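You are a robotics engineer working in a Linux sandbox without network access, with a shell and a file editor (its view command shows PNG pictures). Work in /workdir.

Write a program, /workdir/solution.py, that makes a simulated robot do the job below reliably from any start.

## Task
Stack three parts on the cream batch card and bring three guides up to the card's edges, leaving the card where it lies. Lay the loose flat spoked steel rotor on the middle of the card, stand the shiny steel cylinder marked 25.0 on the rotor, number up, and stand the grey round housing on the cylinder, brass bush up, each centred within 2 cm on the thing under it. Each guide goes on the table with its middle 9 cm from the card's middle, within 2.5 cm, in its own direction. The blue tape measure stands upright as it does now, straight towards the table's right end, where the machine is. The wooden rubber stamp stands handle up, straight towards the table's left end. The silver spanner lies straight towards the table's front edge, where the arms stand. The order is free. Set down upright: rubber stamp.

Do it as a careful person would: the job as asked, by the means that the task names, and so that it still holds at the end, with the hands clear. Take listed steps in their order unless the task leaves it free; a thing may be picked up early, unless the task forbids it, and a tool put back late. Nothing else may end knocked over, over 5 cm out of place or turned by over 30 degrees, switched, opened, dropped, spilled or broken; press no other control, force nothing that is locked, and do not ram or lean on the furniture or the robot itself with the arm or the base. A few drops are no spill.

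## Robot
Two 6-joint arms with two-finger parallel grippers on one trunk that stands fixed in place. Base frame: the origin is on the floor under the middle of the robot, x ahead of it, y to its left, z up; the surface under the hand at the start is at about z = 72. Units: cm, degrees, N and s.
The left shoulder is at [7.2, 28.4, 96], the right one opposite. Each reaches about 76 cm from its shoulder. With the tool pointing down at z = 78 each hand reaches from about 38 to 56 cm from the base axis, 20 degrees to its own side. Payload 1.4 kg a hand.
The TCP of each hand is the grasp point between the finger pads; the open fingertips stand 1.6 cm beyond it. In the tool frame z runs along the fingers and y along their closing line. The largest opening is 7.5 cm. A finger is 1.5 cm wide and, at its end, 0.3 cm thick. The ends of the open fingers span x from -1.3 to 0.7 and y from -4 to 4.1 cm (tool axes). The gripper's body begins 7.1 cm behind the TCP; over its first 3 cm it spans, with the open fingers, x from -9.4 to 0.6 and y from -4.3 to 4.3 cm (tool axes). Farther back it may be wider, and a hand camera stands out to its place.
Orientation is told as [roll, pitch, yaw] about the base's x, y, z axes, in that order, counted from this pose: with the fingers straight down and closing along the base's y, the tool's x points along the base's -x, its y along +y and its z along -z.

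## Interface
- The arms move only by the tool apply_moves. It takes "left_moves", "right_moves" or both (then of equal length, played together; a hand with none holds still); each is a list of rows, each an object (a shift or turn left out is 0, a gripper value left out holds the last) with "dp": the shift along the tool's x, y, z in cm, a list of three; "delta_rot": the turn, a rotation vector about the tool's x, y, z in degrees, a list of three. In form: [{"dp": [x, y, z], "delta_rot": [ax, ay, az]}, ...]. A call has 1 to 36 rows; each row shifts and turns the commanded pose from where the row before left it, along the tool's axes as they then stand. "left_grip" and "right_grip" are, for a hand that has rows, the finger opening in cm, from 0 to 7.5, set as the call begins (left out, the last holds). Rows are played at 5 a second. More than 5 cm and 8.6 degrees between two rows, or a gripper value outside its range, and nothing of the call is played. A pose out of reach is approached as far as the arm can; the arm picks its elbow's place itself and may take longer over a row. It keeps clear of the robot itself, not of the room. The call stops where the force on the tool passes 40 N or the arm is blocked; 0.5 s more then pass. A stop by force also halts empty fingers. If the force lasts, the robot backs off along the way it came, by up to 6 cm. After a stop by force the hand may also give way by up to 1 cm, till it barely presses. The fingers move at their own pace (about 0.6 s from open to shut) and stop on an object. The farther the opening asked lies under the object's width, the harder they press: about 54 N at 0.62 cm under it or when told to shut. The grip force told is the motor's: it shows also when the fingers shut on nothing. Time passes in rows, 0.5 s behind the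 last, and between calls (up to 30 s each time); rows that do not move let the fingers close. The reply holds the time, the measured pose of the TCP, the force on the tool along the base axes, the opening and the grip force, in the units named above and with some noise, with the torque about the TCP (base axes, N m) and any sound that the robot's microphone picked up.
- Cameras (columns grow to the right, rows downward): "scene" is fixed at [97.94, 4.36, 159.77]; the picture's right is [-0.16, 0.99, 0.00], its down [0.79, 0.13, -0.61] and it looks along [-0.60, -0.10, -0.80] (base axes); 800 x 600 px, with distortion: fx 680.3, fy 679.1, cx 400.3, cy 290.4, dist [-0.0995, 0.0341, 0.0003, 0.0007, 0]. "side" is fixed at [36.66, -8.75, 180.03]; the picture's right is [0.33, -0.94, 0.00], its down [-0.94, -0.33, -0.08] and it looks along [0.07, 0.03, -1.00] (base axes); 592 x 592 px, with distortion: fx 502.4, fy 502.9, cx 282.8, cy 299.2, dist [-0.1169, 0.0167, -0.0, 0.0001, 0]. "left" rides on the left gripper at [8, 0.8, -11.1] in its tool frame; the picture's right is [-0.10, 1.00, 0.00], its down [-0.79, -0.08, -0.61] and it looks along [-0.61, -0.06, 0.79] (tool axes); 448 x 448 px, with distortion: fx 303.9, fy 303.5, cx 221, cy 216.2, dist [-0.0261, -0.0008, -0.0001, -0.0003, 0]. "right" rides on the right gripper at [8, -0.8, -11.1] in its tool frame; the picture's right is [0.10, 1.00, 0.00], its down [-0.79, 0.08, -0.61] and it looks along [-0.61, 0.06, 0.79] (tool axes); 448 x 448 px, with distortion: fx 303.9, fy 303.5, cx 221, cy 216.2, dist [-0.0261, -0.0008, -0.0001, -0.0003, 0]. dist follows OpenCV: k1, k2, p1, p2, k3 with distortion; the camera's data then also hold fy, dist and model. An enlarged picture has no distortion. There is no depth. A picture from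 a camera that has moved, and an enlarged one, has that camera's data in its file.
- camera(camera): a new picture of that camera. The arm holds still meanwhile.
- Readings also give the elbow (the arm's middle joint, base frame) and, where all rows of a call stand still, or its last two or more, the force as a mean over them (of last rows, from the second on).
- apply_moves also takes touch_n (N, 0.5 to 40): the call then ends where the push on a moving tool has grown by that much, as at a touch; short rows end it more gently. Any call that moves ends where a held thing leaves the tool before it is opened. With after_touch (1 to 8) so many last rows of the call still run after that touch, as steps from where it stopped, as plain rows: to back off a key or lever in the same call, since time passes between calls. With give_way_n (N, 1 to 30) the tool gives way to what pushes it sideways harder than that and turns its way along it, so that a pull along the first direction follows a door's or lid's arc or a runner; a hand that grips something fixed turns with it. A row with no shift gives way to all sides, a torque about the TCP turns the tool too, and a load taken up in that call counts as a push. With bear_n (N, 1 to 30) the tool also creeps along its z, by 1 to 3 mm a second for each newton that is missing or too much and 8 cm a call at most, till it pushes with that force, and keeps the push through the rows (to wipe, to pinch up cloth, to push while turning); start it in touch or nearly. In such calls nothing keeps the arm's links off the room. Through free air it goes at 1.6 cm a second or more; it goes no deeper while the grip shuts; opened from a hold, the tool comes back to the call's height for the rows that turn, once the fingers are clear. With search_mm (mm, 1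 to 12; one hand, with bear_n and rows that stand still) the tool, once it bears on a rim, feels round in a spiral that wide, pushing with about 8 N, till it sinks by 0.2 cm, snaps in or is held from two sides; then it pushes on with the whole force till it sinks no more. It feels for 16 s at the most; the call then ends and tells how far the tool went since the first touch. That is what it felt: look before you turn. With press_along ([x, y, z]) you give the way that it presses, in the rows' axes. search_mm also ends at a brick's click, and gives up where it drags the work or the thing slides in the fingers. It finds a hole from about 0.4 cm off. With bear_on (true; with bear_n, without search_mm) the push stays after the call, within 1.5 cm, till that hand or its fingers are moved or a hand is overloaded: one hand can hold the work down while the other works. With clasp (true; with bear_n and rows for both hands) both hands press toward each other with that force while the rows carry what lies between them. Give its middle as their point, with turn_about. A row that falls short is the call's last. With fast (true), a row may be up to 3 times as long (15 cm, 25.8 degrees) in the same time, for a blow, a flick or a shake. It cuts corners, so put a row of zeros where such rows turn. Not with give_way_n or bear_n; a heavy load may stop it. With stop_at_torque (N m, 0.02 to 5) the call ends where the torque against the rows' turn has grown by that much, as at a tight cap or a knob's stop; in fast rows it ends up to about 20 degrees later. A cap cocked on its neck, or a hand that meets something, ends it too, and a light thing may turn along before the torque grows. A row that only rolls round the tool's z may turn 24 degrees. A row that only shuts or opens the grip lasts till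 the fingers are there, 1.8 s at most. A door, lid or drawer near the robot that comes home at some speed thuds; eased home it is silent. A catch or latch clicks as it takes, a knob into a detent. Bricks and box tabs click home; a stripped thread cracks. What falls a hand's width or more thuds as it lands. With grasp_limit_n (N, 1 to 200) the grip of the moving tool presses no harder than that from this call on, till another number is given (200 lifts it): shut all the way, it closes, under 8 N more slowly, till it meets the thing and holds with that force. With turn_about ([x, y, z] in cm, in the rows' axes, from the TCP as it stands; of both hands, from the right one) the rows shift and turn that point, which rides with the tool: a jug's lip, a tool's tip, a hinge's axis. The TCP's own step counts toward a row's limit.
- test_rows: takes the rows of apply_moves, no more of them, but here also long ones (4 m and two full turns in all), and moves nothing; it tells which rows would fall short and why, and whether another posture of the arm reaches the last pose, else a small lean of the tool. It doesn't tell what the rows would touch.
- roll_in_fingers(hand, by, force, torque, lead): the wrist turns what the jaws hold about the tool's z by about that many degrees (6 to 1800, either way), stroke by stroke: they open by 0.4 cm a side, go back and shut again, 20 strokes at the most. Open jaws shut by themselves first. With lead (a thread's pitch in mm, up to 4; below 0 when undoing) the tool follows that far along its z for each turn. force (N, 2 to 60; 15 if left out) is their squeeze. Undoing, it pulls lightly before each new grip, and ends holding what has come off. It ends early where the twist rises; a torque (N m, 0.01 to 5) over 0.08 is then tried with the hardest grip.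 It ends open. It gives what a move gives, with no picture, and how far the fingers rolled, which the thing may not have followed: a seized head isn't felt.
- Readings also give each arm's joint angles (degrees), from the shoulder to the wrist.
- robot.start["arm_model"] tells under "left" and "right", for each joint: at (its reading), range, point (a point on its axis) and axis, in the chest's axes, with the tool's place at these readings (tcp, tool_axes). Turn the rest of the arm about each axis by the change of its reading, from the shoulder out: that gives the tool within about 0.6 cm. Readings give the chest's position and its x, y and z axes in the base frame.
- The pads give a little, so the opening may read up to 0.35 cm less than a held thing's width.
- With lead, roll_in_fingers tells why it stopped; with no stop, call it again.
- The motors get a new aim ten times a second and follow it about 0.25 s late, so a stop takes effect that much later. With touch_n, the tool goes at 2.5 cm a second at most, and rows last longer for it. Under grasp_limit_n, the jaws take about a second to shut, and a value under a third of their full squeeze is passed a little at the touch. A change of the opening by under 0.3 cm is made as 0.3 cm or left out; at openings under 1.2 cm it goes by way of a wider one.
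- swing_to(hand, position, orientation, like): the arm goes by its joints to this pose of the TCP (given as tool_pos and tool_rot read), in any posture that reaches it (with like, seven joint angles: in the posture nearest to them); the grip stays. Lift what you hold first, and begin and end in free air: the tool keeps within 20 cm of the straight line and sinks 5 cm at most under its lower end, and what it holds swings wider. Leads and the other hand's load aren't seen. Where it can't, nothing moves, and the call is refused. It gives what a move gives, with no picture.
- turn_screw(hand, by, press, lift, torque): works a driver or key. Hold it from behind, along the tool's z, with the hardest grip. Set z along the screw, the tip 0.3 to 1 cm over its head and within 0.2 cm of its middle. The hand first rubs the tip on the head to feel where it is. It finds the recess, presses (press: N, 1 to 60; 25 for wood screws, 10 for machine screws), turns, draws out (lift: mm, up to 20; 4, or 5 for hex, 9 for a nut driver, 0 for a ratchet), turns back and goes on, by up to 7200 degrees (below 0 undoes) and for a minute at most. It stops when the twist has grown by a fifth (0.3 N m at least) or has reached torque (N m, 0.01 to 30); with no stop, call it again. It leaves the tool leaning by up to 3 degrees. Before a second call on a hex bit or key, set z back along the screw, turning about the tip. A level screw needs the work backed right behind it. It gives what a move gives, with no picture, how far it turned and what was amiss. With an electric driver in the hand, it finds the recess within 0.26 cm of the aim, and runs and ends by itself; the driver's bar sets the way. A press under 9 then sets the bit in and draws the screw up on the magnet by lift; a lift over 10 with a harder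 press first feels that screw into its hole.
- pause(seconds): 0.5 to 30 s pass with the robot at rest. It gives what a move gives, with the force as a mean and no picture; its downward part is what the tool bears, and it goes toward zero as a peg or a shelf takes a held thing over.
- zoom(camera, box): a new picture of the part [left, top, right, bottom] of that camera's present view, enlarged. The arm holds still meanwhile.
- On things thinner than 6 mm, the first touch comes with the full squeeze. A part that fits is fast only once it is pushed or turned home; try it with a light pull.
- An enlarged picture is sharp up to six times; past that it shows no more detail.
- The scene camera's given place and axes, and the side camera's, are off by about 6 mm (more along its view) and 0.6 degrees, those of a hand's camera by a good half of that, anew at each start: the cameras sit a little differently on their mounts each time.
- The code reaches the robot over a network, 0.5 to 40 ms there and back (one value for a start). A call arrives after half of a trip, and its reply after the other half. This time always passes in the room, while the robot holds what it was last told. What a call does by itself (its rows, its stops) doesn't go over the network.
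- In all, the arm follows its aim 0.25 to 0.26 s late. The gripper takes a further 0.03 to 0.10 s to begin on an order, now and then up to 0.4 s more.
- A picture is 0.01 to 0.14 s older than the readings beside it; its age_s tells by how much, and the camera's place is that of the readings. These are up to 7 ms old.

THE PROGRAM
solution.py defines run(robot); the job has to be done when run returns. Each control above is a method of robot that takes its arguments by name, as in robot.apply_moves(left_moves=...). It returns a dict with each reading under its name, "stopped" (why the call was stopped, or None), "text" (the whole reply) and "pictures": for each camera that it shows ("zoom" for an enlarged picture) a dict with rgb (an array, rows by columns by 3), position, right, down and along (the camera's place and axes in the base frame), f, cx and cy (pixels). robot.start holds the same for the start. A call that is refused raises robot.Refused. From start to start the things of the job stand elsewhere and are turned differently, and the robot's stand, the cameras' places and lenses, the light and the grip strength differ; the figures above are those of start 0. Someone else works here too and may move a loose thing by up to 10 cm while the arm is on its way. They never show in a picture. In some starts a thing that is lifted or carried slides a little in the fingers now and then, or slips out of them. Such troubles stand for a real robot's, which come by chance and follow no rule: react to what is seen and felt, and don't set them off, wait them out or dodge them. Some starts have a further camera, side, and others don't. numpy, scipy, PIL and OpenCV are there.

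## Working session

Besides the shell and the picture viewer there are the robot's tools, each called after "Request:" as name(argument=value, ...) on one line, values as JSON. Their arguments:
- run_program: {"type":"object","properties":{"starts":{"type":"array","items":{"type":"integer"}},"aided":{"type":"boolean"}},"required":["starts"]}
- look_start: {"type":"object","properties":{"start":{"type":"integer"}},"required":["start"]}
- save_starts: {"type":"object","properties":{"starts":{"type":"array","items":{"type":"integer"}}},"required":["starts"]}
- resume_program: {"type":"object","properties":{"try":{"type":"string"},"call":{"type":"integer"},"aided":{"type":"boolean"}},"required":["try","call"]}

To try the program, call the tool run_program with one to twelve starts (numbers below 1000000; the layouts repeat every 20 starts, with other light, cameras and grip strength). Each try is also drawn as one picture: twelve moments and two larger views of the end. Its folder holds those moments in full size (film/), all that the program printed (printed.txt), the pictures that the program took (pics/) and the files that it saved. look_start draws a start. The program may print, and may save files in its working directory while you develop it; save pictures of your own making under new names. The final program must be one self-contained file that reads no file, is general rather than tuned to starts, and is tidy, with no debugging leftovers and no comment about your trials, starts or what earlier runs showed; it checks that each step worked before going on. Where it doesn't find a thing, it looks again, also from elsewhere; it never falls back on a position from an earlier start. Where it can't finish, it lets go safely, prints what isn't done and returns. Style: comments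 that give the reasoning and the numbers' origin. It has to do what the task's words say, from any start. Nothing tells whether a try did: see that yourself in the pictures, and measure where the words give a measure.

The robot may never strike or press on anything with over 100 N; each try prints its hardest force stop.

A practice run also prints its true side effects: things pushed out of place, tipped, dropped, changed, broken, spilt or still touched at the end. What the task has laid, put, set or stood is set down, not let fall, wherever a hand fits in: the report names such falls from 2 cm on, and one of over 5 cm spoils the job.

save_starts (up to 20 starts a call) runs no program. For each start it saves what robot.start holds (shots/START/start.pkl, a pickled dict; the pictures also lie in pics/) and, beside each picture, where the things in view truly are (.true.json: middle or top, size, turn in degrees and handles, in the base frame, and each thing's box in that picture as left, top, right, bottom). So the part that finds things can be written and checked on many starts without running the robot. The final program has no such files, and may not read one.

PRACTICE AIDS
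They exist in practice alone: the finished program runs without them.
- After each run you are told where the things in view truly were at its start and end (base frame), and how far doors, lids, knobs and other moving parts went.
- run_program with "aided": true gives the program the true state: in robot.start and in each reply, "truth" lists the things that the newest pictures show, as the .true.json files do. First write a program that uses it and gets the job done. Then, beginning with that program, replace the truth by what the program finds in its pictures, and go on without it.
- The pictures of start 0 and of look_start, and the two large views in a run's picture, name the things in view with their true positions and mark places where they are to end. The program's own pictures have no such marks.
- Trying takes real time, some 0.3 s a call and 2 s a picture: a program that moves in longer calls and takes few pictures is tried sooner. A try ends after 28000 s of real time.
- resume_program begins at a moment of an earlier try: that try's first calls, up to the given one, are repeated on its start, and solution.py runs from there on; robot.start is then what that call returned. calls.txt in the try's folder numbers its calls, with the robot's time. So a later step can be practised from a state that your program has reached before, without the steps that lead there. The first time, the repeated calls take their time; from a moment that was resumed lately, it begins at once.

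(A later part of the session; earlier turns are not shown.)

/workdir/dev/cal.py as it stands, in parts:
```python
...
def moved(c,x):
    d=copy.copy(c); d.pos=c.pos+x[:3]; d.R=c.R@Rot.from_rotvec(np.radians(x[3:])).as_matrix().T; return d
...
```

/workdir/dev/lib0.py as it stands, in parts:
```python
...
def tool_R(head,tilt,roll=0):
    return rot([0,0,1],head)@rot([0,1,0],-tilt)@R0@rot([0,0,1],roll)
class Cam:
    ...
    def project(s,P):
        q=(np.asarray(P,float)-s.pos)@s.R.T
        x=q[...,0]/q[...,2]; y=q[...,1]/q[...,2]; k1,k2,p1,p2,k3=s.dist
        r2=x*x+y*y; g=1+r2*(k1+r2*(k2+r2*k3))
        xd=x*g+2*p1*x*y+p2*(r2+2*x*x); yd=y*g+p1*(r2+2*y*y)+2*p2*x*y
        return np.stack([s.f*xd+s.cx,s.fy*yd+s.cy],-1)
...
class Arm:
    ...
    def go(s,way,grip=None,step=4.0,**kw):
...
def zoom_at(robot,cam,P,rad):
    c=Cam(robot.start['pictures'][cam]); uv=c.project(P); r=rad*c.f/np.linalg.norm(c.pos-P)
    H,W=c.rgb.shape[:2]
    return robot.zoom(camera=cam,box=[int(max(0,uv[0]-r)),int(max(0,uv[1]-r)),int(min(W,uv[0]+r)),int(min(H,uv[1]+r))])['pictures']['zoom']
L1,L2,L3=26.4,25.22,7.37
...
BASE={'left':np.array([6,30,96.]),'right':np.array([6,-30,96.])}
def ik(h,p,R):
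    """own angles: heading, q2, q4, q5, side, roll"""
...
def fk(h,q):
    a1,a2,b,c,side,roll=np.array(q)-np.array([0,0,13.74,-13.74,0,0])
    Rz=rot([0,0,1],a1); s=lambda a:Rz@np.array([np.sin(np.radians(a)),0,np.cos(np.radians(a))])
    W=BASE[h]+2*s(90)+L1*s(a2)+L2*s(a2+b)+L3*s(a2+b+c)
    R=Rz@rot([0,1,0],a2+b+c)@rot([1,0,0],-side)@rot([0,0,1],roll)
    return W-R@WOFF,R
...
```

```bash
cd /workdir; cat > dev/cal2.py <<'E'
import sys; sys.path.insert(0,'dev')
from cal import *
ALL=pickle.load(open('dev/calfit.pkl','rb'))
def grav(h,q):
    # potential energy gradient with rough masses
    def U(q):
        a1,a2,b,c,side,roll=np.array(q)-np.array([0,0,13.74,-13.74,0,0]); cs=lambda a:np.cos(np.radians(a))
        p,R=fk(h,q); e=L1*cs(a2); w=e+L2*cs(a2+b); W=w+L3*cs(a2+b+c)
        return 1.4*e/2+1.0*(e+w)/2+.5*w+.4*W+0.9*((p+R@[-4.4,0,-11])[2]-96)
    return np.array([(U(q+d)-U(q-d))/np.radians(2)*.0981 for d in np.eye(6)])
def model(o,x,mode):
    q=o['q6']+x[:6]
    if mode>=1: q=q-x[12:18]*o['g']
    if mode>=2: q=q+x[18:24]*o['lag']
    p,R=fk(o['h'],q); c=Cam(o['pic']); cp=o['R'].T@(c.pos-o['p'])+x[6:9]; cR=Rot.from_rotvec(np.radians(x[9:12])).as_matrix()@o['R'].T@c.R.T
    if mode==-1: p=p+x[12:15]
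    if mode==-2: 
        p,R=fk(o['h'],q); Rb=Rot.from_rotvec(np.radians(x[15:18])).as_matrix(); p=BASE[o['h']]+Rb@(p-BASE[o['h']])+x[12:15]; R=Rb@R
    return p+R@cp,(R@cR).T
for s in ALL:
  for h in ('right','left'):
    O=[o for o in ALL[s] if o['h']==h]
    for o in O: o['g']=grav(h,o['q6']); o['lag']=o['q6']-ik(h,o['cp'],o['cR'])
    for mode in (0,-2,1,2):
        def f(x):
            r=[]
            for o in O:
                c=Cam(o['pic']); c.pos,c.R=model(o,x,mode); r.append(((c.project(o['P'])-o['e'])*o['n']).sum(1)/10)
            return np.r_[np.concatenate(r),x[:6]/3*.1,x[6:9]/.3*.1,x[9:12]/.4*.1,x[12:]*.1]
        r=least_squares(f,np.zeros(24),loss='soft_l1',f_scale=.1); x=r.x
        err=[]
        for o in O:
            c=moved(Cam(o['pic']),o['x']); p,R=model(o,x,mode); err.append(np.r_[p-c.pos,np.degrees(Rot.from_matrix(R.T@c.R).as_rotvec())])
        print(s,h[0],mode,'px',round(10*np.sqrt(np.mean(r.fun[:-24]**2)),2),'dq',x[:6].round(1),'mount',x[6:12].round(2),'ex',x[12:18].round(2) if mode else '',x[18:].round(1) if mode==2 else '')
print(o['g'].round(1))
E
python3 dev/cal2.py
```

```text
1 r 0 px 0.67 dq [-0.8 -0.1  0.8 -0.   1.2  0.6] mount [ 0.42  0.59 -0.65  0.49 -0.19 -0.03] ex  
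1 r -2 px 0.63 dq [-0.2  0.7  0.5  0.5  1.2  0.9] mount [ 0.53  0.5  -0.67  0.27 -0.35 -0.04] ex [ 0.33 -0.33 -0.21  0.22 -0.79 -0.02] 
1 r 1 px 0.63 dq [-0.7 -0.2 -0.1  0.4  1.1  0.6] mount [ 0.54  0.47 -0.27  0.26 -0.41 -0.04] ex [ 0.   -0.    0.07  0.47  0.07  0.  ] 
1 r 2 px 0.48 dq [-0.8 -0.3  0.3  0.4  1.1  0.5] mount [ 0.51  0.31 -0.4  -0.02 -0.23 -0.16] ex [ 0.    0.01  0.03  0.32  0.81 -0.  ] [0.5 0.1 0.1 0.2 0.1 0.3]
1 l 0 px 1.59 dq [ 1.6 -0.6  2.3  0.5 -0.7  2.6] mount [-0.86  0.08  0.96 -0.31  1.04  0.1 ] ex  
1 l -2 px 0.85 dq [ 0.5  3.9 -0.3  4.6 -0.5  1.2] mount [-0.24  0.26  0.43  0.08 -0.33 -0.05] ex [ 1.23 -0.26 -1.15 -1.87 -3.55  0.04] 
1 l 1 px 0.84 dq [ 1.4  6.  -3.7  3.8 -0.7  2.3] mount [-0.4   0.24  0.11  0.05 -0.09 -0.04] ex [ 0.   -0.23  0.14 -0.52 -8.19  0.  ] 
1 l 2 px 0.55 dq [ 1.5  4.5 -4.3  3.6 -0.7  2.4] mount [-0.31  0.14  0.58 -0.3  -0.18  0.02] ex [-0.   -0.16  0.29  0.19 -2.34 -0.  ] [ 0.7  0.1 -0.1 -0.2  0.  -0.3]
2 r 0 px 0.84 dq [-0.3  0.1  0.3 -0.3 -0.  -0.4] mount [ 0.16  0.26 -0.14  0.35 -0.51 -0.08] ex  
2 r -2 px 0.73 dq [-0.4  3.4 -0.1 -0.5 -0.2 -0.4] mount [-0.04  0.28 -0.66  0.38 -0.08 -0.03] ex [-0.22  0.21 -0.2   1.17 -2.43 -0.03] 
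2 r 1 px 0.79 dq [-0.3 -0.9  0.8 -0.6 -0.1 -0.3] mount [-0.    0.35 -0.14  0.51 -0.09 -0.08] ex [ 0.    0.07 -0.05  0.65 -0.74  0.  ] 
2 r 2 px 0.59 dq [-0.2 -0.1 -0.  -0.4 -0.1 -0.2] mount [ 0.05  0.19 -0.3   0.22 -0.21 -0.07] ex [-0.    0.04  0.03  0.3   0.57  0.  ] [0.6 0.1 0.  0.  0.1 0.3]
2 l 0 px 0.93 dq [ 0.1 -0.4  0.9 -0.3  0.2  0.1] mount [-0.09  0.02  0.39 -0.31 -0.53  0.04] ex  
2 l -2 px 0.72 dq [ 1.3  4.  -0.5  0.7  0.1  1.2] mount [-0.14  0.08 -0.39 -0.17 -0.52  0.08] ex [-0.55 -0.86 -1.22 -2.77 -3.05  0.13] 
2 l 1 px 0.88 dq [ 0.2 -1.5  2.4 -0.1  0.   0.2] mount [-0.01  0.04  0.68 -0.26 -0.75  0.04] ex [ 0.    0.07 -0.32  0.99  0.41  0.  ] 
2 l 2 px 0.42 dq [ 0.3 -1.   0.4  0.1  0.   0.2] mount [-0.12  0.07  0.68 -0.   -0.76 -0.03] ex [-0.    0.04  0.02  0.65 -0.14 -0.  ] [ 0.7  0.1  0.1  0.1  0.3 -0.1]
5 r 0 px 0.76 dq [ 0.2 -0.   0.1 -0.1 -0.6  1.4] mount [ 0.34  0.05  0.1  -0.28 -0.83 -0.19] ex  
5 r -2 px 0.68 dq [-0.4  0.2  0.3 -0.8 -0.6  1. ] mount [ 0.31 -0.17  0.05 -0.73 -0.74 -0.06] ex [-0.42  0.7   0.41 -0.6   0.02 -0.04] 
5 r 1 px 0.68 dq [ 0.1 -2.5  2.  -0.7 -0.5  1.1] mount [ 0.21 -0.    0.55 -0.39 -0.61 -0.06] ex [-0.    0.1  -0.12  0.62  2.58  0.  ] 
5 r 2 px 0.44 dq [ 0.1 -1.1  0.5 -0.5 -0.5  1.4] mount [ 0.22  0.17  0.08 -0.15 -0.41 -0.08] ex [ 0.    0.05  0.02  0.24  0.98 -0.  ] [ 0.5  0.1  0.1  0.1  0.1 -0.3]
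5 l 0 px 0.83 dq [-0.5  0.4 -0.1 -0.7  1.6 -1.7] mount [ 0.28 -0.2  -0.28  0.19 -1.06 -0.05] ex  
5 l -2 px 0.69 dq [-0.9 -0.4  0.8 -1.7  1.4 -2.3] mount [ 0.19  0.01  0.04  0.73 -0.87 -0.12] ex [-0.04  0.24  0.9   1.67  0.01 -0.1 ] 
5 l 1 px 0.78 dq [-0.5 -0.9  1.8 -1.5  1.5 -1.5] mount [ 0.1  -0.25 -0.37  0.07 -0.64 -0.04] ex [ 0.    0.06 -0.12 -0.17  0.25  0.  ] 
5 l 2 px 0.46 dq [-0.5 -0.2 -0.3 -0.6  1.5 -1.5] mount [ 0.36 -0.01 -0.04  0.33 -0.93 -0.08] ex [-0.    0.02  0.07 -0.07  0.43 -0.  ] [0.8 0.  0.1 0.  0.3 0.5]
12 r 0 px 1.09 dq [-0.4  0.2  1.1  0.1 -1.3  3.3] mount [-0.77  0.24 -0.43  0.29  1.6   0.1 ] ex  
12 r -2 px 0.79 dq [ 0.3  3.7 -0.4  2.1 -1.4  4. ] mount [-0.35  0.01 -0.68 -0.1   0.81  0.02] ex [ 0.6  -0.07 -0.92  1.11 -3.21  0.04] 
12 r 1 px 0.91 dq [-0.3  1.1 -1.   1.4 -1.4  3.4] mount [-0.4   0.09 -0.01 -0.01  0.96  0.11] ex [ 0.   -0.03  0.05  0.9  -1.89  0.  ] 
12 r 2 px 0.61 dq [-0.4  1.3 -0.8  1.5 -1.3  3. ] mount [-0.3   0.04 -0.02 -0.15  0.71  0.17] ex [ 0.   -0.03 -0.    0.47 -1.34 -0.  ] [ 0.6  0.1  0.1  0.   0.2 -0. ]
12 l 0 px 0.66 dq [-0.8 -0.7  1.  -0.4  1.8  1.1] mount [-0.26 -0.06  0.91  0.01 -1.04 -0.12] ex  
12 l -2 px 0.58 dq [-1.1  0.4  1.4 -1.   1.7  0.7] mount [-0.16 -0.21  0.87 -0.4  -1.09 -0.06] ex [ 0.55  0.2   1.36  0.02  0.16 -0.11] 
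12 l 1 px 0.52 dq [-0.6  0.8 -2.3 -0.4  1.5  1. ] mount [-0.39 -0.19  0.19 -0.46 -0.66 -0.03] ex [ 0.   -0.02  0.42 -0.14 -4.1   0.  ] 
12 l 2 px 0.23 dq [-0.6  0.8  1.4 -0.4  1.8  1. ] mount [-0.44 -0.12 -0.04 -0.18 -0.47  0.02] ex [-0.   -0.01 -0.24 -0.3  -2.76  0.  ] [ 0.4  0.1 -0.  -0.1  0.3 -0.3]
[  0.  -13.4  -6.1  -0.4  -0.1   0. ]
```

```bash
cd /workdir; cat > dev/p_data.py <<'E'
def run(robot):
    T={}
    for t in robot.start['truth']: T.setdefault(t['name'],t)
    A={h:Arm(robot,h) for h in ('left','right')}; D=dict(T=T,start=robot.start)
    A['right'].go([(A['right'].cp+[0,0,2],tool_R(0,10)),([24,-31,98],tool_R(0,15))])
    A['left'].go([(A['left'].cp+[0,0,4],tool_R(-10,15)),([27,30,99],tool_R(0,15)),([21,43,98],tool_R(40,15))])
    D['r']=A['left'].r
    for c in robot.start['pictures']:
        r=robot.camera(camera=c); D[c]=r['pictures'][c]
        for t in r['truth']: T.setdefault(t['name'],t)
    for c in ('scene','side'):
        if c not in D: continue
        H,W=D[c]['rgb'].shape[:2]; D[c+'_tiles']=[]
        for i in (0,1):
            for j in (0,1):
                b=[int(.47*W*i),int(.47*H*j),int(W*(.53+.47*i)),int(H*(.53+.47*j))]
                D[c+'_tiles'].append(robot.zoom(camera=c,box=b)['pictures']['zoom'])
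    D['zooms']={}
    for n,rad in (('rotor',7),('batch card',10),('setting master',7),('tall housing',7),('tape measure',8),('rubber stamp',8),('spanner',12),('machine cleaner bottle',16)):
        if n in T:
            try: D['zooms'][n]=zoom_at(robot,'scene',np.array(T[n]['centre']),rad)
            except robot.Refused as e: print(n,e)
    pickle.dump(D,open('data.pkl','wb'))
E
cat dev/lib0.py dev/p_data.py > solution.py
```

```text
(no output)
```

Request:
run_program(starts=[20,21,22,23,24,25,26,27,28,29], aided=true)

```text
start 20: the program ran to its end; ended at 6 s after 22 calls; force stops 0; side effects: none; picture: runs/005_start20/film.png
truly, at the start (base frame, cm): rotor middle [47.5, -26.4, 72.6], turned 21.0 degrees; batch card middle [63.8, -24.7, 72.0], turned -90.0 degrees; setting master middle [44.5, -11.9, 73.2], turned -33.0 degrees; tall housing middle [55.0, -42.2, 73.5], turned -90.0 degrees; tape measure middle [47.6, -36.1, 75.3], turned 0.0 degrees; stores table top [47.0, 0.0, 72.0], turned -90.0 degrees; rubber stamp middle [36.1, 13.8, 75.9], turned 0.0 degrees; spanner middle [35.4, -13.8, 72.4], turned -90.0 degrees; brass bush middle [55.0, -42.2, 74.3], turned -90.0 degrees; parts scale tare button middle [34.4, 30.3, 73.9], slid to -0.0 (shut 0.0, open 0.2); machine cleaner bottle middle [61.0, 17.7, 83.2], turned -150.0 degrees; machine cleaner bottle trigger middle [63.7, 19.2, 90.0], turned to -0.0 degrees (shut 0.0, open 20.0); parts scale middle [43.0, 35.8, 72.9], turned -90.0 degrees
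truly, at the end (base frame, cm): rotor middle [47.5, -26.4, 72.6], turned 21.0 degrees; batch card middle [63.8, -24.7, 72.0], turned -90.0 degrees; setting master middle [44.5, -11.9, 73.2], turned -33.0 degrees; tall housing middle [55.0, -42.2, 73.5], turned -90.0 degrees; tape measure middle [47.6, -36.1, 75.3], turned 0.0 degrees; stores table top [47.0, 0.0, 72.0], turned -90.0 degrees; rubber stamp middle [36.1, 13.8, 75.9], turned 0.0 degrees; spanner middle [35.4, -13.8, 72.4], turned -90.0 degrees; parts scale tare button middle [34.4, 30.3, 73.9], slid to -0.0 (shut 0.0, open 0.2); parts scale middle [43.0, 35.8, 72.9], turned -90.0 degrees; brass bush middle [55.0, -42.2, 74.3], turned -90.0 degrees
truly, parts that move: parts scale tare button slides from 0 (shut) to 2 (open) mm: -0 at the start, -0 to -0 on the way, -0 at the end; machine cleaner bottle trigger turns from 0 (shut) to 20 (open) degrees: -0 at the start, -0 to -0 on the way, -0 at the end

start 21: the program ran to its end; ended at 6 s after 22 calls; force stops 0; side effects: none; picture: runs/005_start21/film.png
truly, at the start (base frame, cm): rotor middle [41.2, -19.3, 72.6], turned 119.0 degrees; batch card middle [55.6, -5.7, 72.0], turned -90.0 degrees; setting master middle [45.7, 2.0, 73.2], turned 9.0 degrees; tall housing middle [55.0, -37.0, 73.5], turned -90.0 degrees; tape measure middle [44.0, -33.2, 75.3], turned 0.0 degrees; stores table top [47.0, 0.0, 72.0], turned -90.0 degrees; rubber stamp middle [38.3, 26.1, 75.9], turned 0.0 degrees; spanner middle [28.7, -6.5, 72.4], turned -90.0 degrees; brass bush middle [55.0, -37.0, 74.3], turned -90.0 degrees; machine cleaner bottle middle [61.0, 23.0, 83.2], turned -150.0 degrees; parts scale tare button middle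 [34.4, 35.5, 73.9], slid to -0.0 (shut 0.0, open 0.2); machine cleaner bottle trigger middle [63.7, 24.5, 90.0], turned to -0.0 degrees (shut 0.0, open 20.0); parts scale middle [43.0, 41.0, 72.9], turned -90.0 degrees
truly, at the end (base frame, cm): rotor middle [41.2, -19.3, 72.6], turned 119.0 degrees; batch card middle [55.6, -5.7, 72.0], turned -90.0 degrees; setting master middle [45.7, 2.0, 73.2], turned 9.0 degrees; tall housing middle [55.0, -37.0, 73.5], turned -90.0 degrees; tape measure middle [44.0, -33.2, 75.3], turned 0.0 degrees; stores table top [47.0, 0.0, 72.0], turned -90.0 degrees; rubber stamp middle [38.3, 26.1, 75.9], turned 0.0 degrees; spanner middle [28.7, -6.5, 72.4], turned -90.0 degrees; parts scale tare button middle [34.4, 35.5, 73.9], slid to -0.0 (shut 0.0, open 0.2); parts scale middle [43.0, 41.0, 72.9], turned -90.0 degrees; brass bush middle [55.0, -37.0, 74.3], turned -90.0 degrees
truly, parts that move: parts scale tare button slides from 0 (shut) to 2 (open) mm: -0 at the start, -0 to -0 on the way, -0 at the end; machine cleaner bottle trigger turns from 0 (shut) to 20 (open) degrees: -0 at the start, -0 to -0 on the way, -0 at the end

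start 22: the program ran to its end; ended at 7 s after 21 calls; force stops 0; side effects: none; picture: runs/005_start22/film.png
truly, at the start (base frame, cm): rotor middle [50.6, -15.8, 72.6], turned 112.0 degrees; batch card middle [52.4, -1.0, 72.0], turned -90.0 degrees; setting master middle [41.5, 10.5, 73.2], turned -76.0 degrees; tall housing middle [60.0, -30.1, 73.5], turned -90.0 degrees; tape measure middle [46.4, -28.5, 75.3], turned 0.0 degrees; stores table top [52.0, 5.0, 72.0], turned -90.0 degrees; rubber stamp middle [61.7, 22.1, 75.9], turned 0.0 degrees; spanner middle [36.9, -14.6, 72.4], turned -90.0 degrees; brass bush middle [60.0, -30.1, 74.3], turned -90.0 degrees
truly, at the end (base frame, cm): rotor middle [50.6, -15.8, 72.6], turned 112.0 degrees; batch card middle [52.4, -1.0, 72.0], turned -90.0 degrees; setting master middle [41.5, 10.5, 73.2], turned -76.0 degrees; tall housing middle [60.0, -30.1, 73.5], turned -90.0 degrees; tape measure middle [46.4, -28.5, 75.3], turned 0.0 degrees; stores table top [52.0, 5.0, 72.0], turned -90.0 degrees; rubber stamp middle [61.7, 22.1, 75.9], turned 0.0 degrees; spanner middle [36.9, -14.6, 72.4], turned -90.0 degrees; parts scale tare button middle [39.4, 42.4, 73.9], slid to -0.0 (shut 0.0, open 0.2); parts scale middle [48.0, 47.9, 72.9], turned -90.0 degrees; brass bush middle [60.0, -30.1, 74.3], turned -90.0 degrees
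truly, parts that move: parts scale tare button slides from 0 (shut) to 2 (open) mm: -0 at the start, -0 to -0 on the way, -0 at the end

start 23: the program ran to its end; ended at 6 s after 21 calls; force stops 0; side effects: none; picture: runs/005_start23/film.png
truly, at the start (base frame, cm): rotor middle [45.6, -10.4, 72.6], turned 132.0 degrees; batch card middle [66.3, -7.3, 72.0], turned -90.0 degrees; setting master middle [36.7, -0.7, 73.2], turned -141.0 degrees; tall housing middle [60.0, -32.5, 73.5], turned -90.0 degrees; tape measure middle [51.9, -28.4, 75.3], turned 0.0 degrees; stores table top [52.0, 5.0, 72.0], turned -90.0 degrees; rubber stamp middle [59.8, 13.7, 75.9], turned 0.0 degrees; spanner middle [33.8, -18.8, 72.4], turned -90.0 degrees; brass bush middle [60.0, -32.5, 74.3], turned -90.0 degrees; parts scale tare button middle [39.4, 40.0, 73.9], slid to -0.0 (shut 0.0, open 0.2)
truly, at the end (base frame, cm): rotor middle [45.6, -10.4, 72.6], turned 132.0 degrees; batch card middle [66.3, -7.3, 72.0], turned -90.0 degrees; setting master middle [36.7, -0.7, 73.2], turned -141.0 degrees; tall housing middle [60.0, -32.5, 73.5], turned -90.0 degrees; tape measure middle [51.9, -28.4, 75.3], turned 0.0 degrees; stores table top [52.0, 5.0, 72.0], turned -90.0 degrees; rubber stamp middle [59.8, 13.7, 75.9], turned 0.0 degrees; spanner middle [33.8, -18.8, 72.4], turned -90.0 degrees; parts scale tare button middle [39.4, 40.0, 73.9], slid to -0.0 (shut 0.0, open 0.2); parts scale middle [48.0, 45.5, 72.9], turned -90.0 degrees; brass bush middle [60.0, -32.5, 74.3], turned -90.0 degrees
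truly, parts that move: parts scale tare button slides from 0 (shut) to 2 (open) mm: -0 at the start, -0 to -0 on the way, -0 at the end

start 24: the program ran to its end; ended at 5 s after 22 calls; force stops 0; side effects: none; picture: runs/005_start24/film.png
truly, at the start (base frame, cm): rotor middle [34.8, -26.7, 72.6], turned 179.0 degrees; batch card middle [59.3, -22.0, 72.0], turned -90.0 degrees; setting master middle [42.2, -3.7, 73.2], turned -110.0 degrees; tall housing middle [55.0, -36.1, 73.5], turned -90.0 degrees; tape measure middle [48.3, -30.9, 75.3], turned 0.0 degrees; stores table top [47.0, 0.0, 72.0], turned -90.0 degrees; rubber stamp middle [33.7, 10.9, 75.9], turned 0.0 degrees; spanner middle [28.9, -1.7, 72.4], turned -90.0 degrees; brass bush middle [55.0, -36.1, 74.3], turned -90.0 degrees; parts scale tare button middle [34.4, 36.4, 73.9], slid to -0.0 (shut 0.0, open 0.2); machine cleaner bottle middle [61.0, 23.8, 83.2], turned -150.0 degrees; machine cleaner bottle trigger middle [63.7, 25.4, 90.0], turned to -0.0 degrees (shut 0.0, open 20.0)
truly, at the end (base frame, cm): rotor middle [34.8, -26.7, 72.6], turned 179.0 degrees; batch card middle [59.3, -22.0, 72.0], turned -90.0 degrees; setting master middle [42.2, -3.7, 73.2], turned -110.0 degrees; tall housing middle [55.0, -36.1, 73.5], turned -90.0 degrees; tape measure middle [48.3, -30.9, 75.3], turned 0.0 degrees; stores table top [47.0, 0.0, 72.0], turned -90.0 degrees; rubber stamp middle [33.7, 10.9, 75.9], turned 0.0 degrees; spanner middle [28.9, -1.7, 72.4], turned -90.0 degrees; parts scale tare button middle [34.4, 36.4, 73.9], slid to -0.0 (shut 0.0, open 0.2); parts scale middle [43.0, 41.9, 72.9], turned -90.0 degrees; brass bush middle [55.0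, -36.1, 74.3], turned -90.0 degrees
truly, parts that move: parts scale tare button slides from 0 (shut) to 2 (open) mm: -0 at the start, -0 to -0 on the way, -0 at the end; machine cleaner bottle trigger turns from 0 (shut) to 20 (open) degrees: -0 at the start, -0 to -0 on the way, -0 at the end

start 25: the program ran to its end; ended at 6 s after 22 calls; force stops 0; side effects: none; picture: runs/005_start25/film.png
truly, at the start (base frame, cm): rotor middle [36.0, -15.2, 72.6], turned -38.0 degrees; batch card middle [58.2, -10.7, 72.0], turned -90.0 degrees; setting master middle [41.8, 2.5, 73.2], turned 74.0 degrees; tall housing middle [55.1, -25.0, 73.5], turned -90.0 degrees; tape measure middle [41.0, -39.3, 75.3], turned 0.0 degrees; stores table top [52.0, 0.0, 72.0], turned -90.0 degrees; rubber stamp middle [52.2, 13.6, 75.9], turned 0.0 degrees; spanner middle [33.8, 8.2, 72.4], turned -90.0 degrees; brass bush middle [55.1, -25.0, 74.3], turned -90.0 degrees; machine cleaner bottle middle [61.1, 35.0, 83.2], turned -150.0 degrees; machine cleaner bottle trigger middle [63.8, 36.5, 90.0], turned to -0.0 degrees (shut 0.0, open 20.0); parts scale tare button middle [34.5, 47.5, 73.9], slid to -0.0 (shut 0.0, open 0.2)
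truly, at the end (base frame, cm): rotor middle [36.0, -15.2, 72.6], turned -38.0 degrees; batch card middle [58.2, -10.7, 72.0], turned -90.0 degrees; setting master middle [41.8, 2.5, 73.2], turned 74.0 degrees; tall housing middle [55.1, -25.0, 73.5], turned -90.0 degrees; tape measure middle [41.0, -39.3, 75.3], turned 0.0 degrees; stores table top [52.0, 0.0, 72.0], turned -90.0 degrees; rubber stamp middle [52.2, 13.6, 75.9], turned 0.0 degrees; spanner middle [33.8, 8.2, 72.4], turned -90.0 degrees; parts scale tare button middle [34.5, 47.5, 73.9], slid to -0.0 (shut 0.0, open 0.2); parts scale middle [43.1, 53.0, 72.9], turned -90.0 degrees; brass bush middle [55.1, -25.0, 74.3], turned -90.0 degrees; machine cleaner bottle middle [61.1, 35.0, 83.2], turned -150.0 degrees; machine cleaner bottle trigger middle [63.8, 36.5, 90.0], turned to -0.0 degrees (shut 0.0, open 20.0)
truly, parts that move: machine cleaner bottle trigger turns from 0 (shut) to 20 (open) degrees: -0 at the start, -0 to -0 on the way, -0 at the end; parts scale tare button slides from 0 (shut) to 2 (open) mm: -0 at the start, -0 to -0 on the way, -0 at the end

start 26: the program ran to its end; ended at 6 s after 22 calls; force stops 0; side effects: none; picture: runs/005_start26/film.png
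truly, at the start (base frame, cm): rotor middle [33.8, -8.1, 72.6], turned -93.0 degrees; batch card middle [44.1, 3.6, 72.0], turned -90.0 degrees; setting master middle [33.9, 14.5, 73.2], turned 160.0 degrees; tall housing middle [50.0, -28.9, 73.5], turned -90.0 degrees; tape measure middle [41.1, -35.0, 75.3], turned 0.0 degrees; stores table top [42.0, 5.0, 72.0], turned -90.0 degrees; rubber stamp middle [31.4, 27.0, 75.9], turned 0.0 degrees; spanner middle [25.7, 8.2, 72.4], turned -90.0 degrees; machine cleaner bottle trigger middle [58.7, 32.6, 90.0], turned to -0.0 degrees (shut 0.0, open 20.0); machine cleaner bottle middle [56.0, 31.1, 83.2], turned -150.0 degrees; brass bush middle [50.0, -28.9, 74.3], turned -90.0 degrees; parts scale tare button middle [29.4, 43.6, 73.9], slid to -0.0 (shut 0.0, open 0.2)
truly, at the end (base frame, cm): rotor middle [33.8, -8.1, 72.6], turned -93.0 degrees; batch card middle [44.1, 3.6, 72.0], turned -90.0 degrees; setting master middle [33.9, 14.5, 73.2], turned 160.0 degrees; tall housing middle [50.0, -28.9, 73.5], turned -90.0 degrees; tape measure middle [41.1, -35.0, 75.3], turned 0.0 degrees; stores table top [42.0, 5.0, 72.0], turned -90.0 degrees; rubber stamp middle [31.4, 27.0, 75.9], turned 0.0 degrees; spanner middle [25.7, 8.2, 72.4], turned -90.0 degrees; parts scale tare button middle [29.4, 43.6, 73.9], slid to -0.0 (shut 0.0, open 0.2); parts scale middle [38.0, 49.1, 72.9], turned -90.0 degrees; brass bush middle [50.0, -28.9, 74.3], turned -90.0 degrees; machine cleaner bottle trigger middle [58.7, 32.6, 90.0], turned to -0.0 degrees (shut 0.0, open 20.0); machine cleaner bottle middle [56.0, 31.1, 83.2], turned -150.0 degrees
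truly, parts that move: machine cleaner bottle trigger turns from 0 (shut) to 20 (open) degrees: -0 at the start, -0 to -0 on the way, -0 at the end; parts scale tare button slides from 0 (shut) to 2 (open) mm: -0 at the start, -0 to -0 on the way, -0 at the end

start 27: the program ran to its end; ended at 6 s after 22 calls; force stops 0; side effects: none; picture: runs/005_start27/film.png
truly, at the start (base frame, cm): rotor middle [31.7, -36.0, 72.6], turned 132.0 degrees; batch card middle [56.5, -27.7, 72.0], turned -90.0 degrees; setting master middle [35.5, 4.8, 73.2], turned 76.0 degrees; tall housing middle [55.0, -41.6, 73.5], turned -90.0 degrees; tape measure middle [45.5, -38.0, 75.3], turned 0.0 degrees; stores table top [47.0, 0.0, 72.0], turned -90.0 degrees; rubber stamp middle [49.6, 15.8, 75.9], turned 0.0 degrees; spanner middle [44.1, -21.9, 72.4], turned -90.0 degrees; parts scale tare button middle [34.4, 30.9, 73.9], slid to -0.0 (shut 0.0, open 0.2); machine cleaner bottle middle [61.0, 18.4, 83.2], turned -150.0 degrees; brass bush middle [55.0, -41.6, 74.3], turned -90.0 degrees; machine cleaner bottle trigger middle [63.7, 20.0, 90.0], turned to -0.0 degrees (shut 0.0, open 20.0); parts scale middle [43.0, 36.4, 72.9], turned -90.0 degrees
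truly, at the end (base frame, cm): rotor middle [31.7, -36.0, 72.6], turned 132.0 degrees; batch card middle [56.5, -27.7, 72.0], turned -90.0 degrees; setting master middle [35.5, 4.8, 73.2], turned 76.0 degrees; tall housing middle [55.0, -41.6, 73.5], turned -90.0 degrees; tape measure middle [45.5, -38.0, 75.3], turned 0.0 degrees; stores table top [47.0, 0.0, 72.0], turned -90.0 degrees; rubber stamp middle [49.6, 15.8, 75.9], turned 0.0 degrees; spanner middle [44.1, -21.9, 72.4], turned -90.0 degrees; parts scale tare button middle [34.4, 30.9, 73.9], slid to -0.0 (shut 0.0, open 0.2); parts scale middle [43.0, 36.4, 72.9], turned -90.0 degrees; brass bush middle [55.0, -41.6, 74.3], turned -90.0 degrees
truly, parts that move: parts scale tare button slides from 0 (shut) to 2 (open) mm: -0 at the start, -0 to -0 on the way, -0 at the end; machine cleaner bottle trigger turns from 0 (shut) to 20 (open) degrees: -0 at the start, -0 to -0 on the way, -0 at the end

start 28: the program ran to its end; ended at 6 s after 22 calls; force stops 0; side effects: none; picture: runs/005_start28/film.png
truly, at the start (base frame, cm): rotor middle [39.0, -27.9, 72.6], turned 163.0 degrees; batch card middle [54.1, -6.7, 72.0], turned -90.0 degrees; setting master middle [37.6, -3.7, 73.2], turned -31.0 degrees; tall housing middle [55.0, -35.7, 73.5], turned -90.0 degrees; tape measure middle [44.7, -35.7, 75.3], turned 0.0 degrees; stores table top [47.0, 5.0, 72.0], turned -90.0 degrees; rubber stamp middle [45.0, 3.4, 75.9], turned 0.0 degrees; spanner middle [31.2, -5.3, 72.4], turned -90.0 degrees; brass bush middle [55.0, -35.7, 74.3], turned -90.0 degrees; parts scale tare button middle [34.4, 36.8, 73.9], slid to -0.0 (shut 0.0, open 0.2); machine cleaner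 bottle middle [61.0, 24.2, 83.2], turned -150.0 degrees; machine cleaner bottle trigger middle [63.7, 25.7, 90.0], turned to -0.0 degrees (shut 0.0, open 20.0)
truly, at the end (base frame, cm): rotor middle [39.0, -27.9, 72.6], turned 163.0 degrees; batch card middle [54.1, -6.7, 72.0], turned -90.0 degrees; setting master middle [37.6, -3.7, 73.2], turned -31.0 degrees; tall housing middle [55.0, -35.7, 73.5], turned -90.0 degrees; tape measure middle [44.7, -35.7, 75.3], turned 0.0 degrees; stores table top [47.0, 5.0, 72.0], turned -90.0 degrees; rubber stamp middle [45.0, 3.4, 75.9], turned 0.0 degrees; spanner middle [31.2, -5.3, 72.4], turned -90.0 degrees; parts scale tare button middle [34.4, 36.8, 73.9], slid to -0.0 (shut 0.0, open 0.2); parts scale middle [43.0, 42.3, 72.9], turned -90.0 degrees; brass bush middle [55.0, -35.7, 74.3], turned -90.0 degrees
truly, parts that move: parts scale tare button slides from 0 (shut) to 2 (open) mm: -0 at the start, -0 to -0 on the way, -0 at the end; machine cleaner bottle trigger turns from 0 (shut) to 20 (open) degrees: -0 at the start, -0 to -0 on the way, -0 at the end

start 29: the program ran to its end; ended at 7 s after 22 calls; force stops 0; side effects: none; picture: runs/005_start29/film.png
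truly, at the start (base frame, cm): rotor middle [41.4, -40.0, 72.6], turned -141.0 degrees; batch card middle [57.5, -24.2, 72.0], turned -90.0 degrees; setting master middle [40.8, -16.1, 73.2], turned 166.0 degrees; tall housing middle [55.0, -41.4, 73.5], turned -90.0 degrees; tape measure middle [48.6, -30.8, 75.3], turned 0.0 degrees; stores table top [47.0, 0.0, 72.0], turned -90.0 degrees; rubber stamp middle [42.0, 16.2, 75.9], turned 0.0 degrees; spanner middle [28.5, -11.4, 72.4], turned -90.0 degrees; brass bush middle [55.0, -41.4, 74.3], turned -90.0 degrees; parts scale tare button middle [34.4, 31.1, 73.9], slid to -0.0 (shut 0.0, open 0.2); machine cleaner bottle middle [61.0, 18.6, 83.2], turned -150.0 degrees; machine cleaner bottle trigger middle [63.7, 20.2, 90.0], turned to -0.0 degrees (shut 0.0, open 20.0)
truly, at the end (base frame, cm): rotor middle [41.4, -40.0, 72.6], turned -141.0 degrees; batch card middle [57.5, -24.2, 72.0], turned -90.0 degrees; setting master middle [40.8, -16.1, 73.2], turned 166.0 degrees; tall housing middle [55.0, -41.4, 73.5], turned -90.0 degrees; tape measure middle [48.6, -30.8, 75.3], turned 0.0 degrees; stores table top [47.0, 0.0, 72.0], turned -90.0 degrees; rubber stamp middle [42.0, 16.2, 75.9], turned 0.0 degrees; spanner middle [28.5, -11.4, 72.4], turned -90.0 degrees; parts scale tare button middle [34.4, 31.1, 73.9], slid to -0.0 (shut 0.0, open 0.2); parts scale middle [43.0, 36.6, 72.9], turned -90.0 degrees; brass bush middle [55.0, -41.4, 74.3], turned -90.0 degrees
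truly, parts that move: parts scale tare button slides from 0 (shut) to 2 (open) mm: -0 at the start, -0 to -0 on the way, -0 at the end; machine cleaner bottle trigger turns from 0 (shut) to 20 (open) degrees: -0 at the start, -0 to -0 on the way, -0 at the end
```

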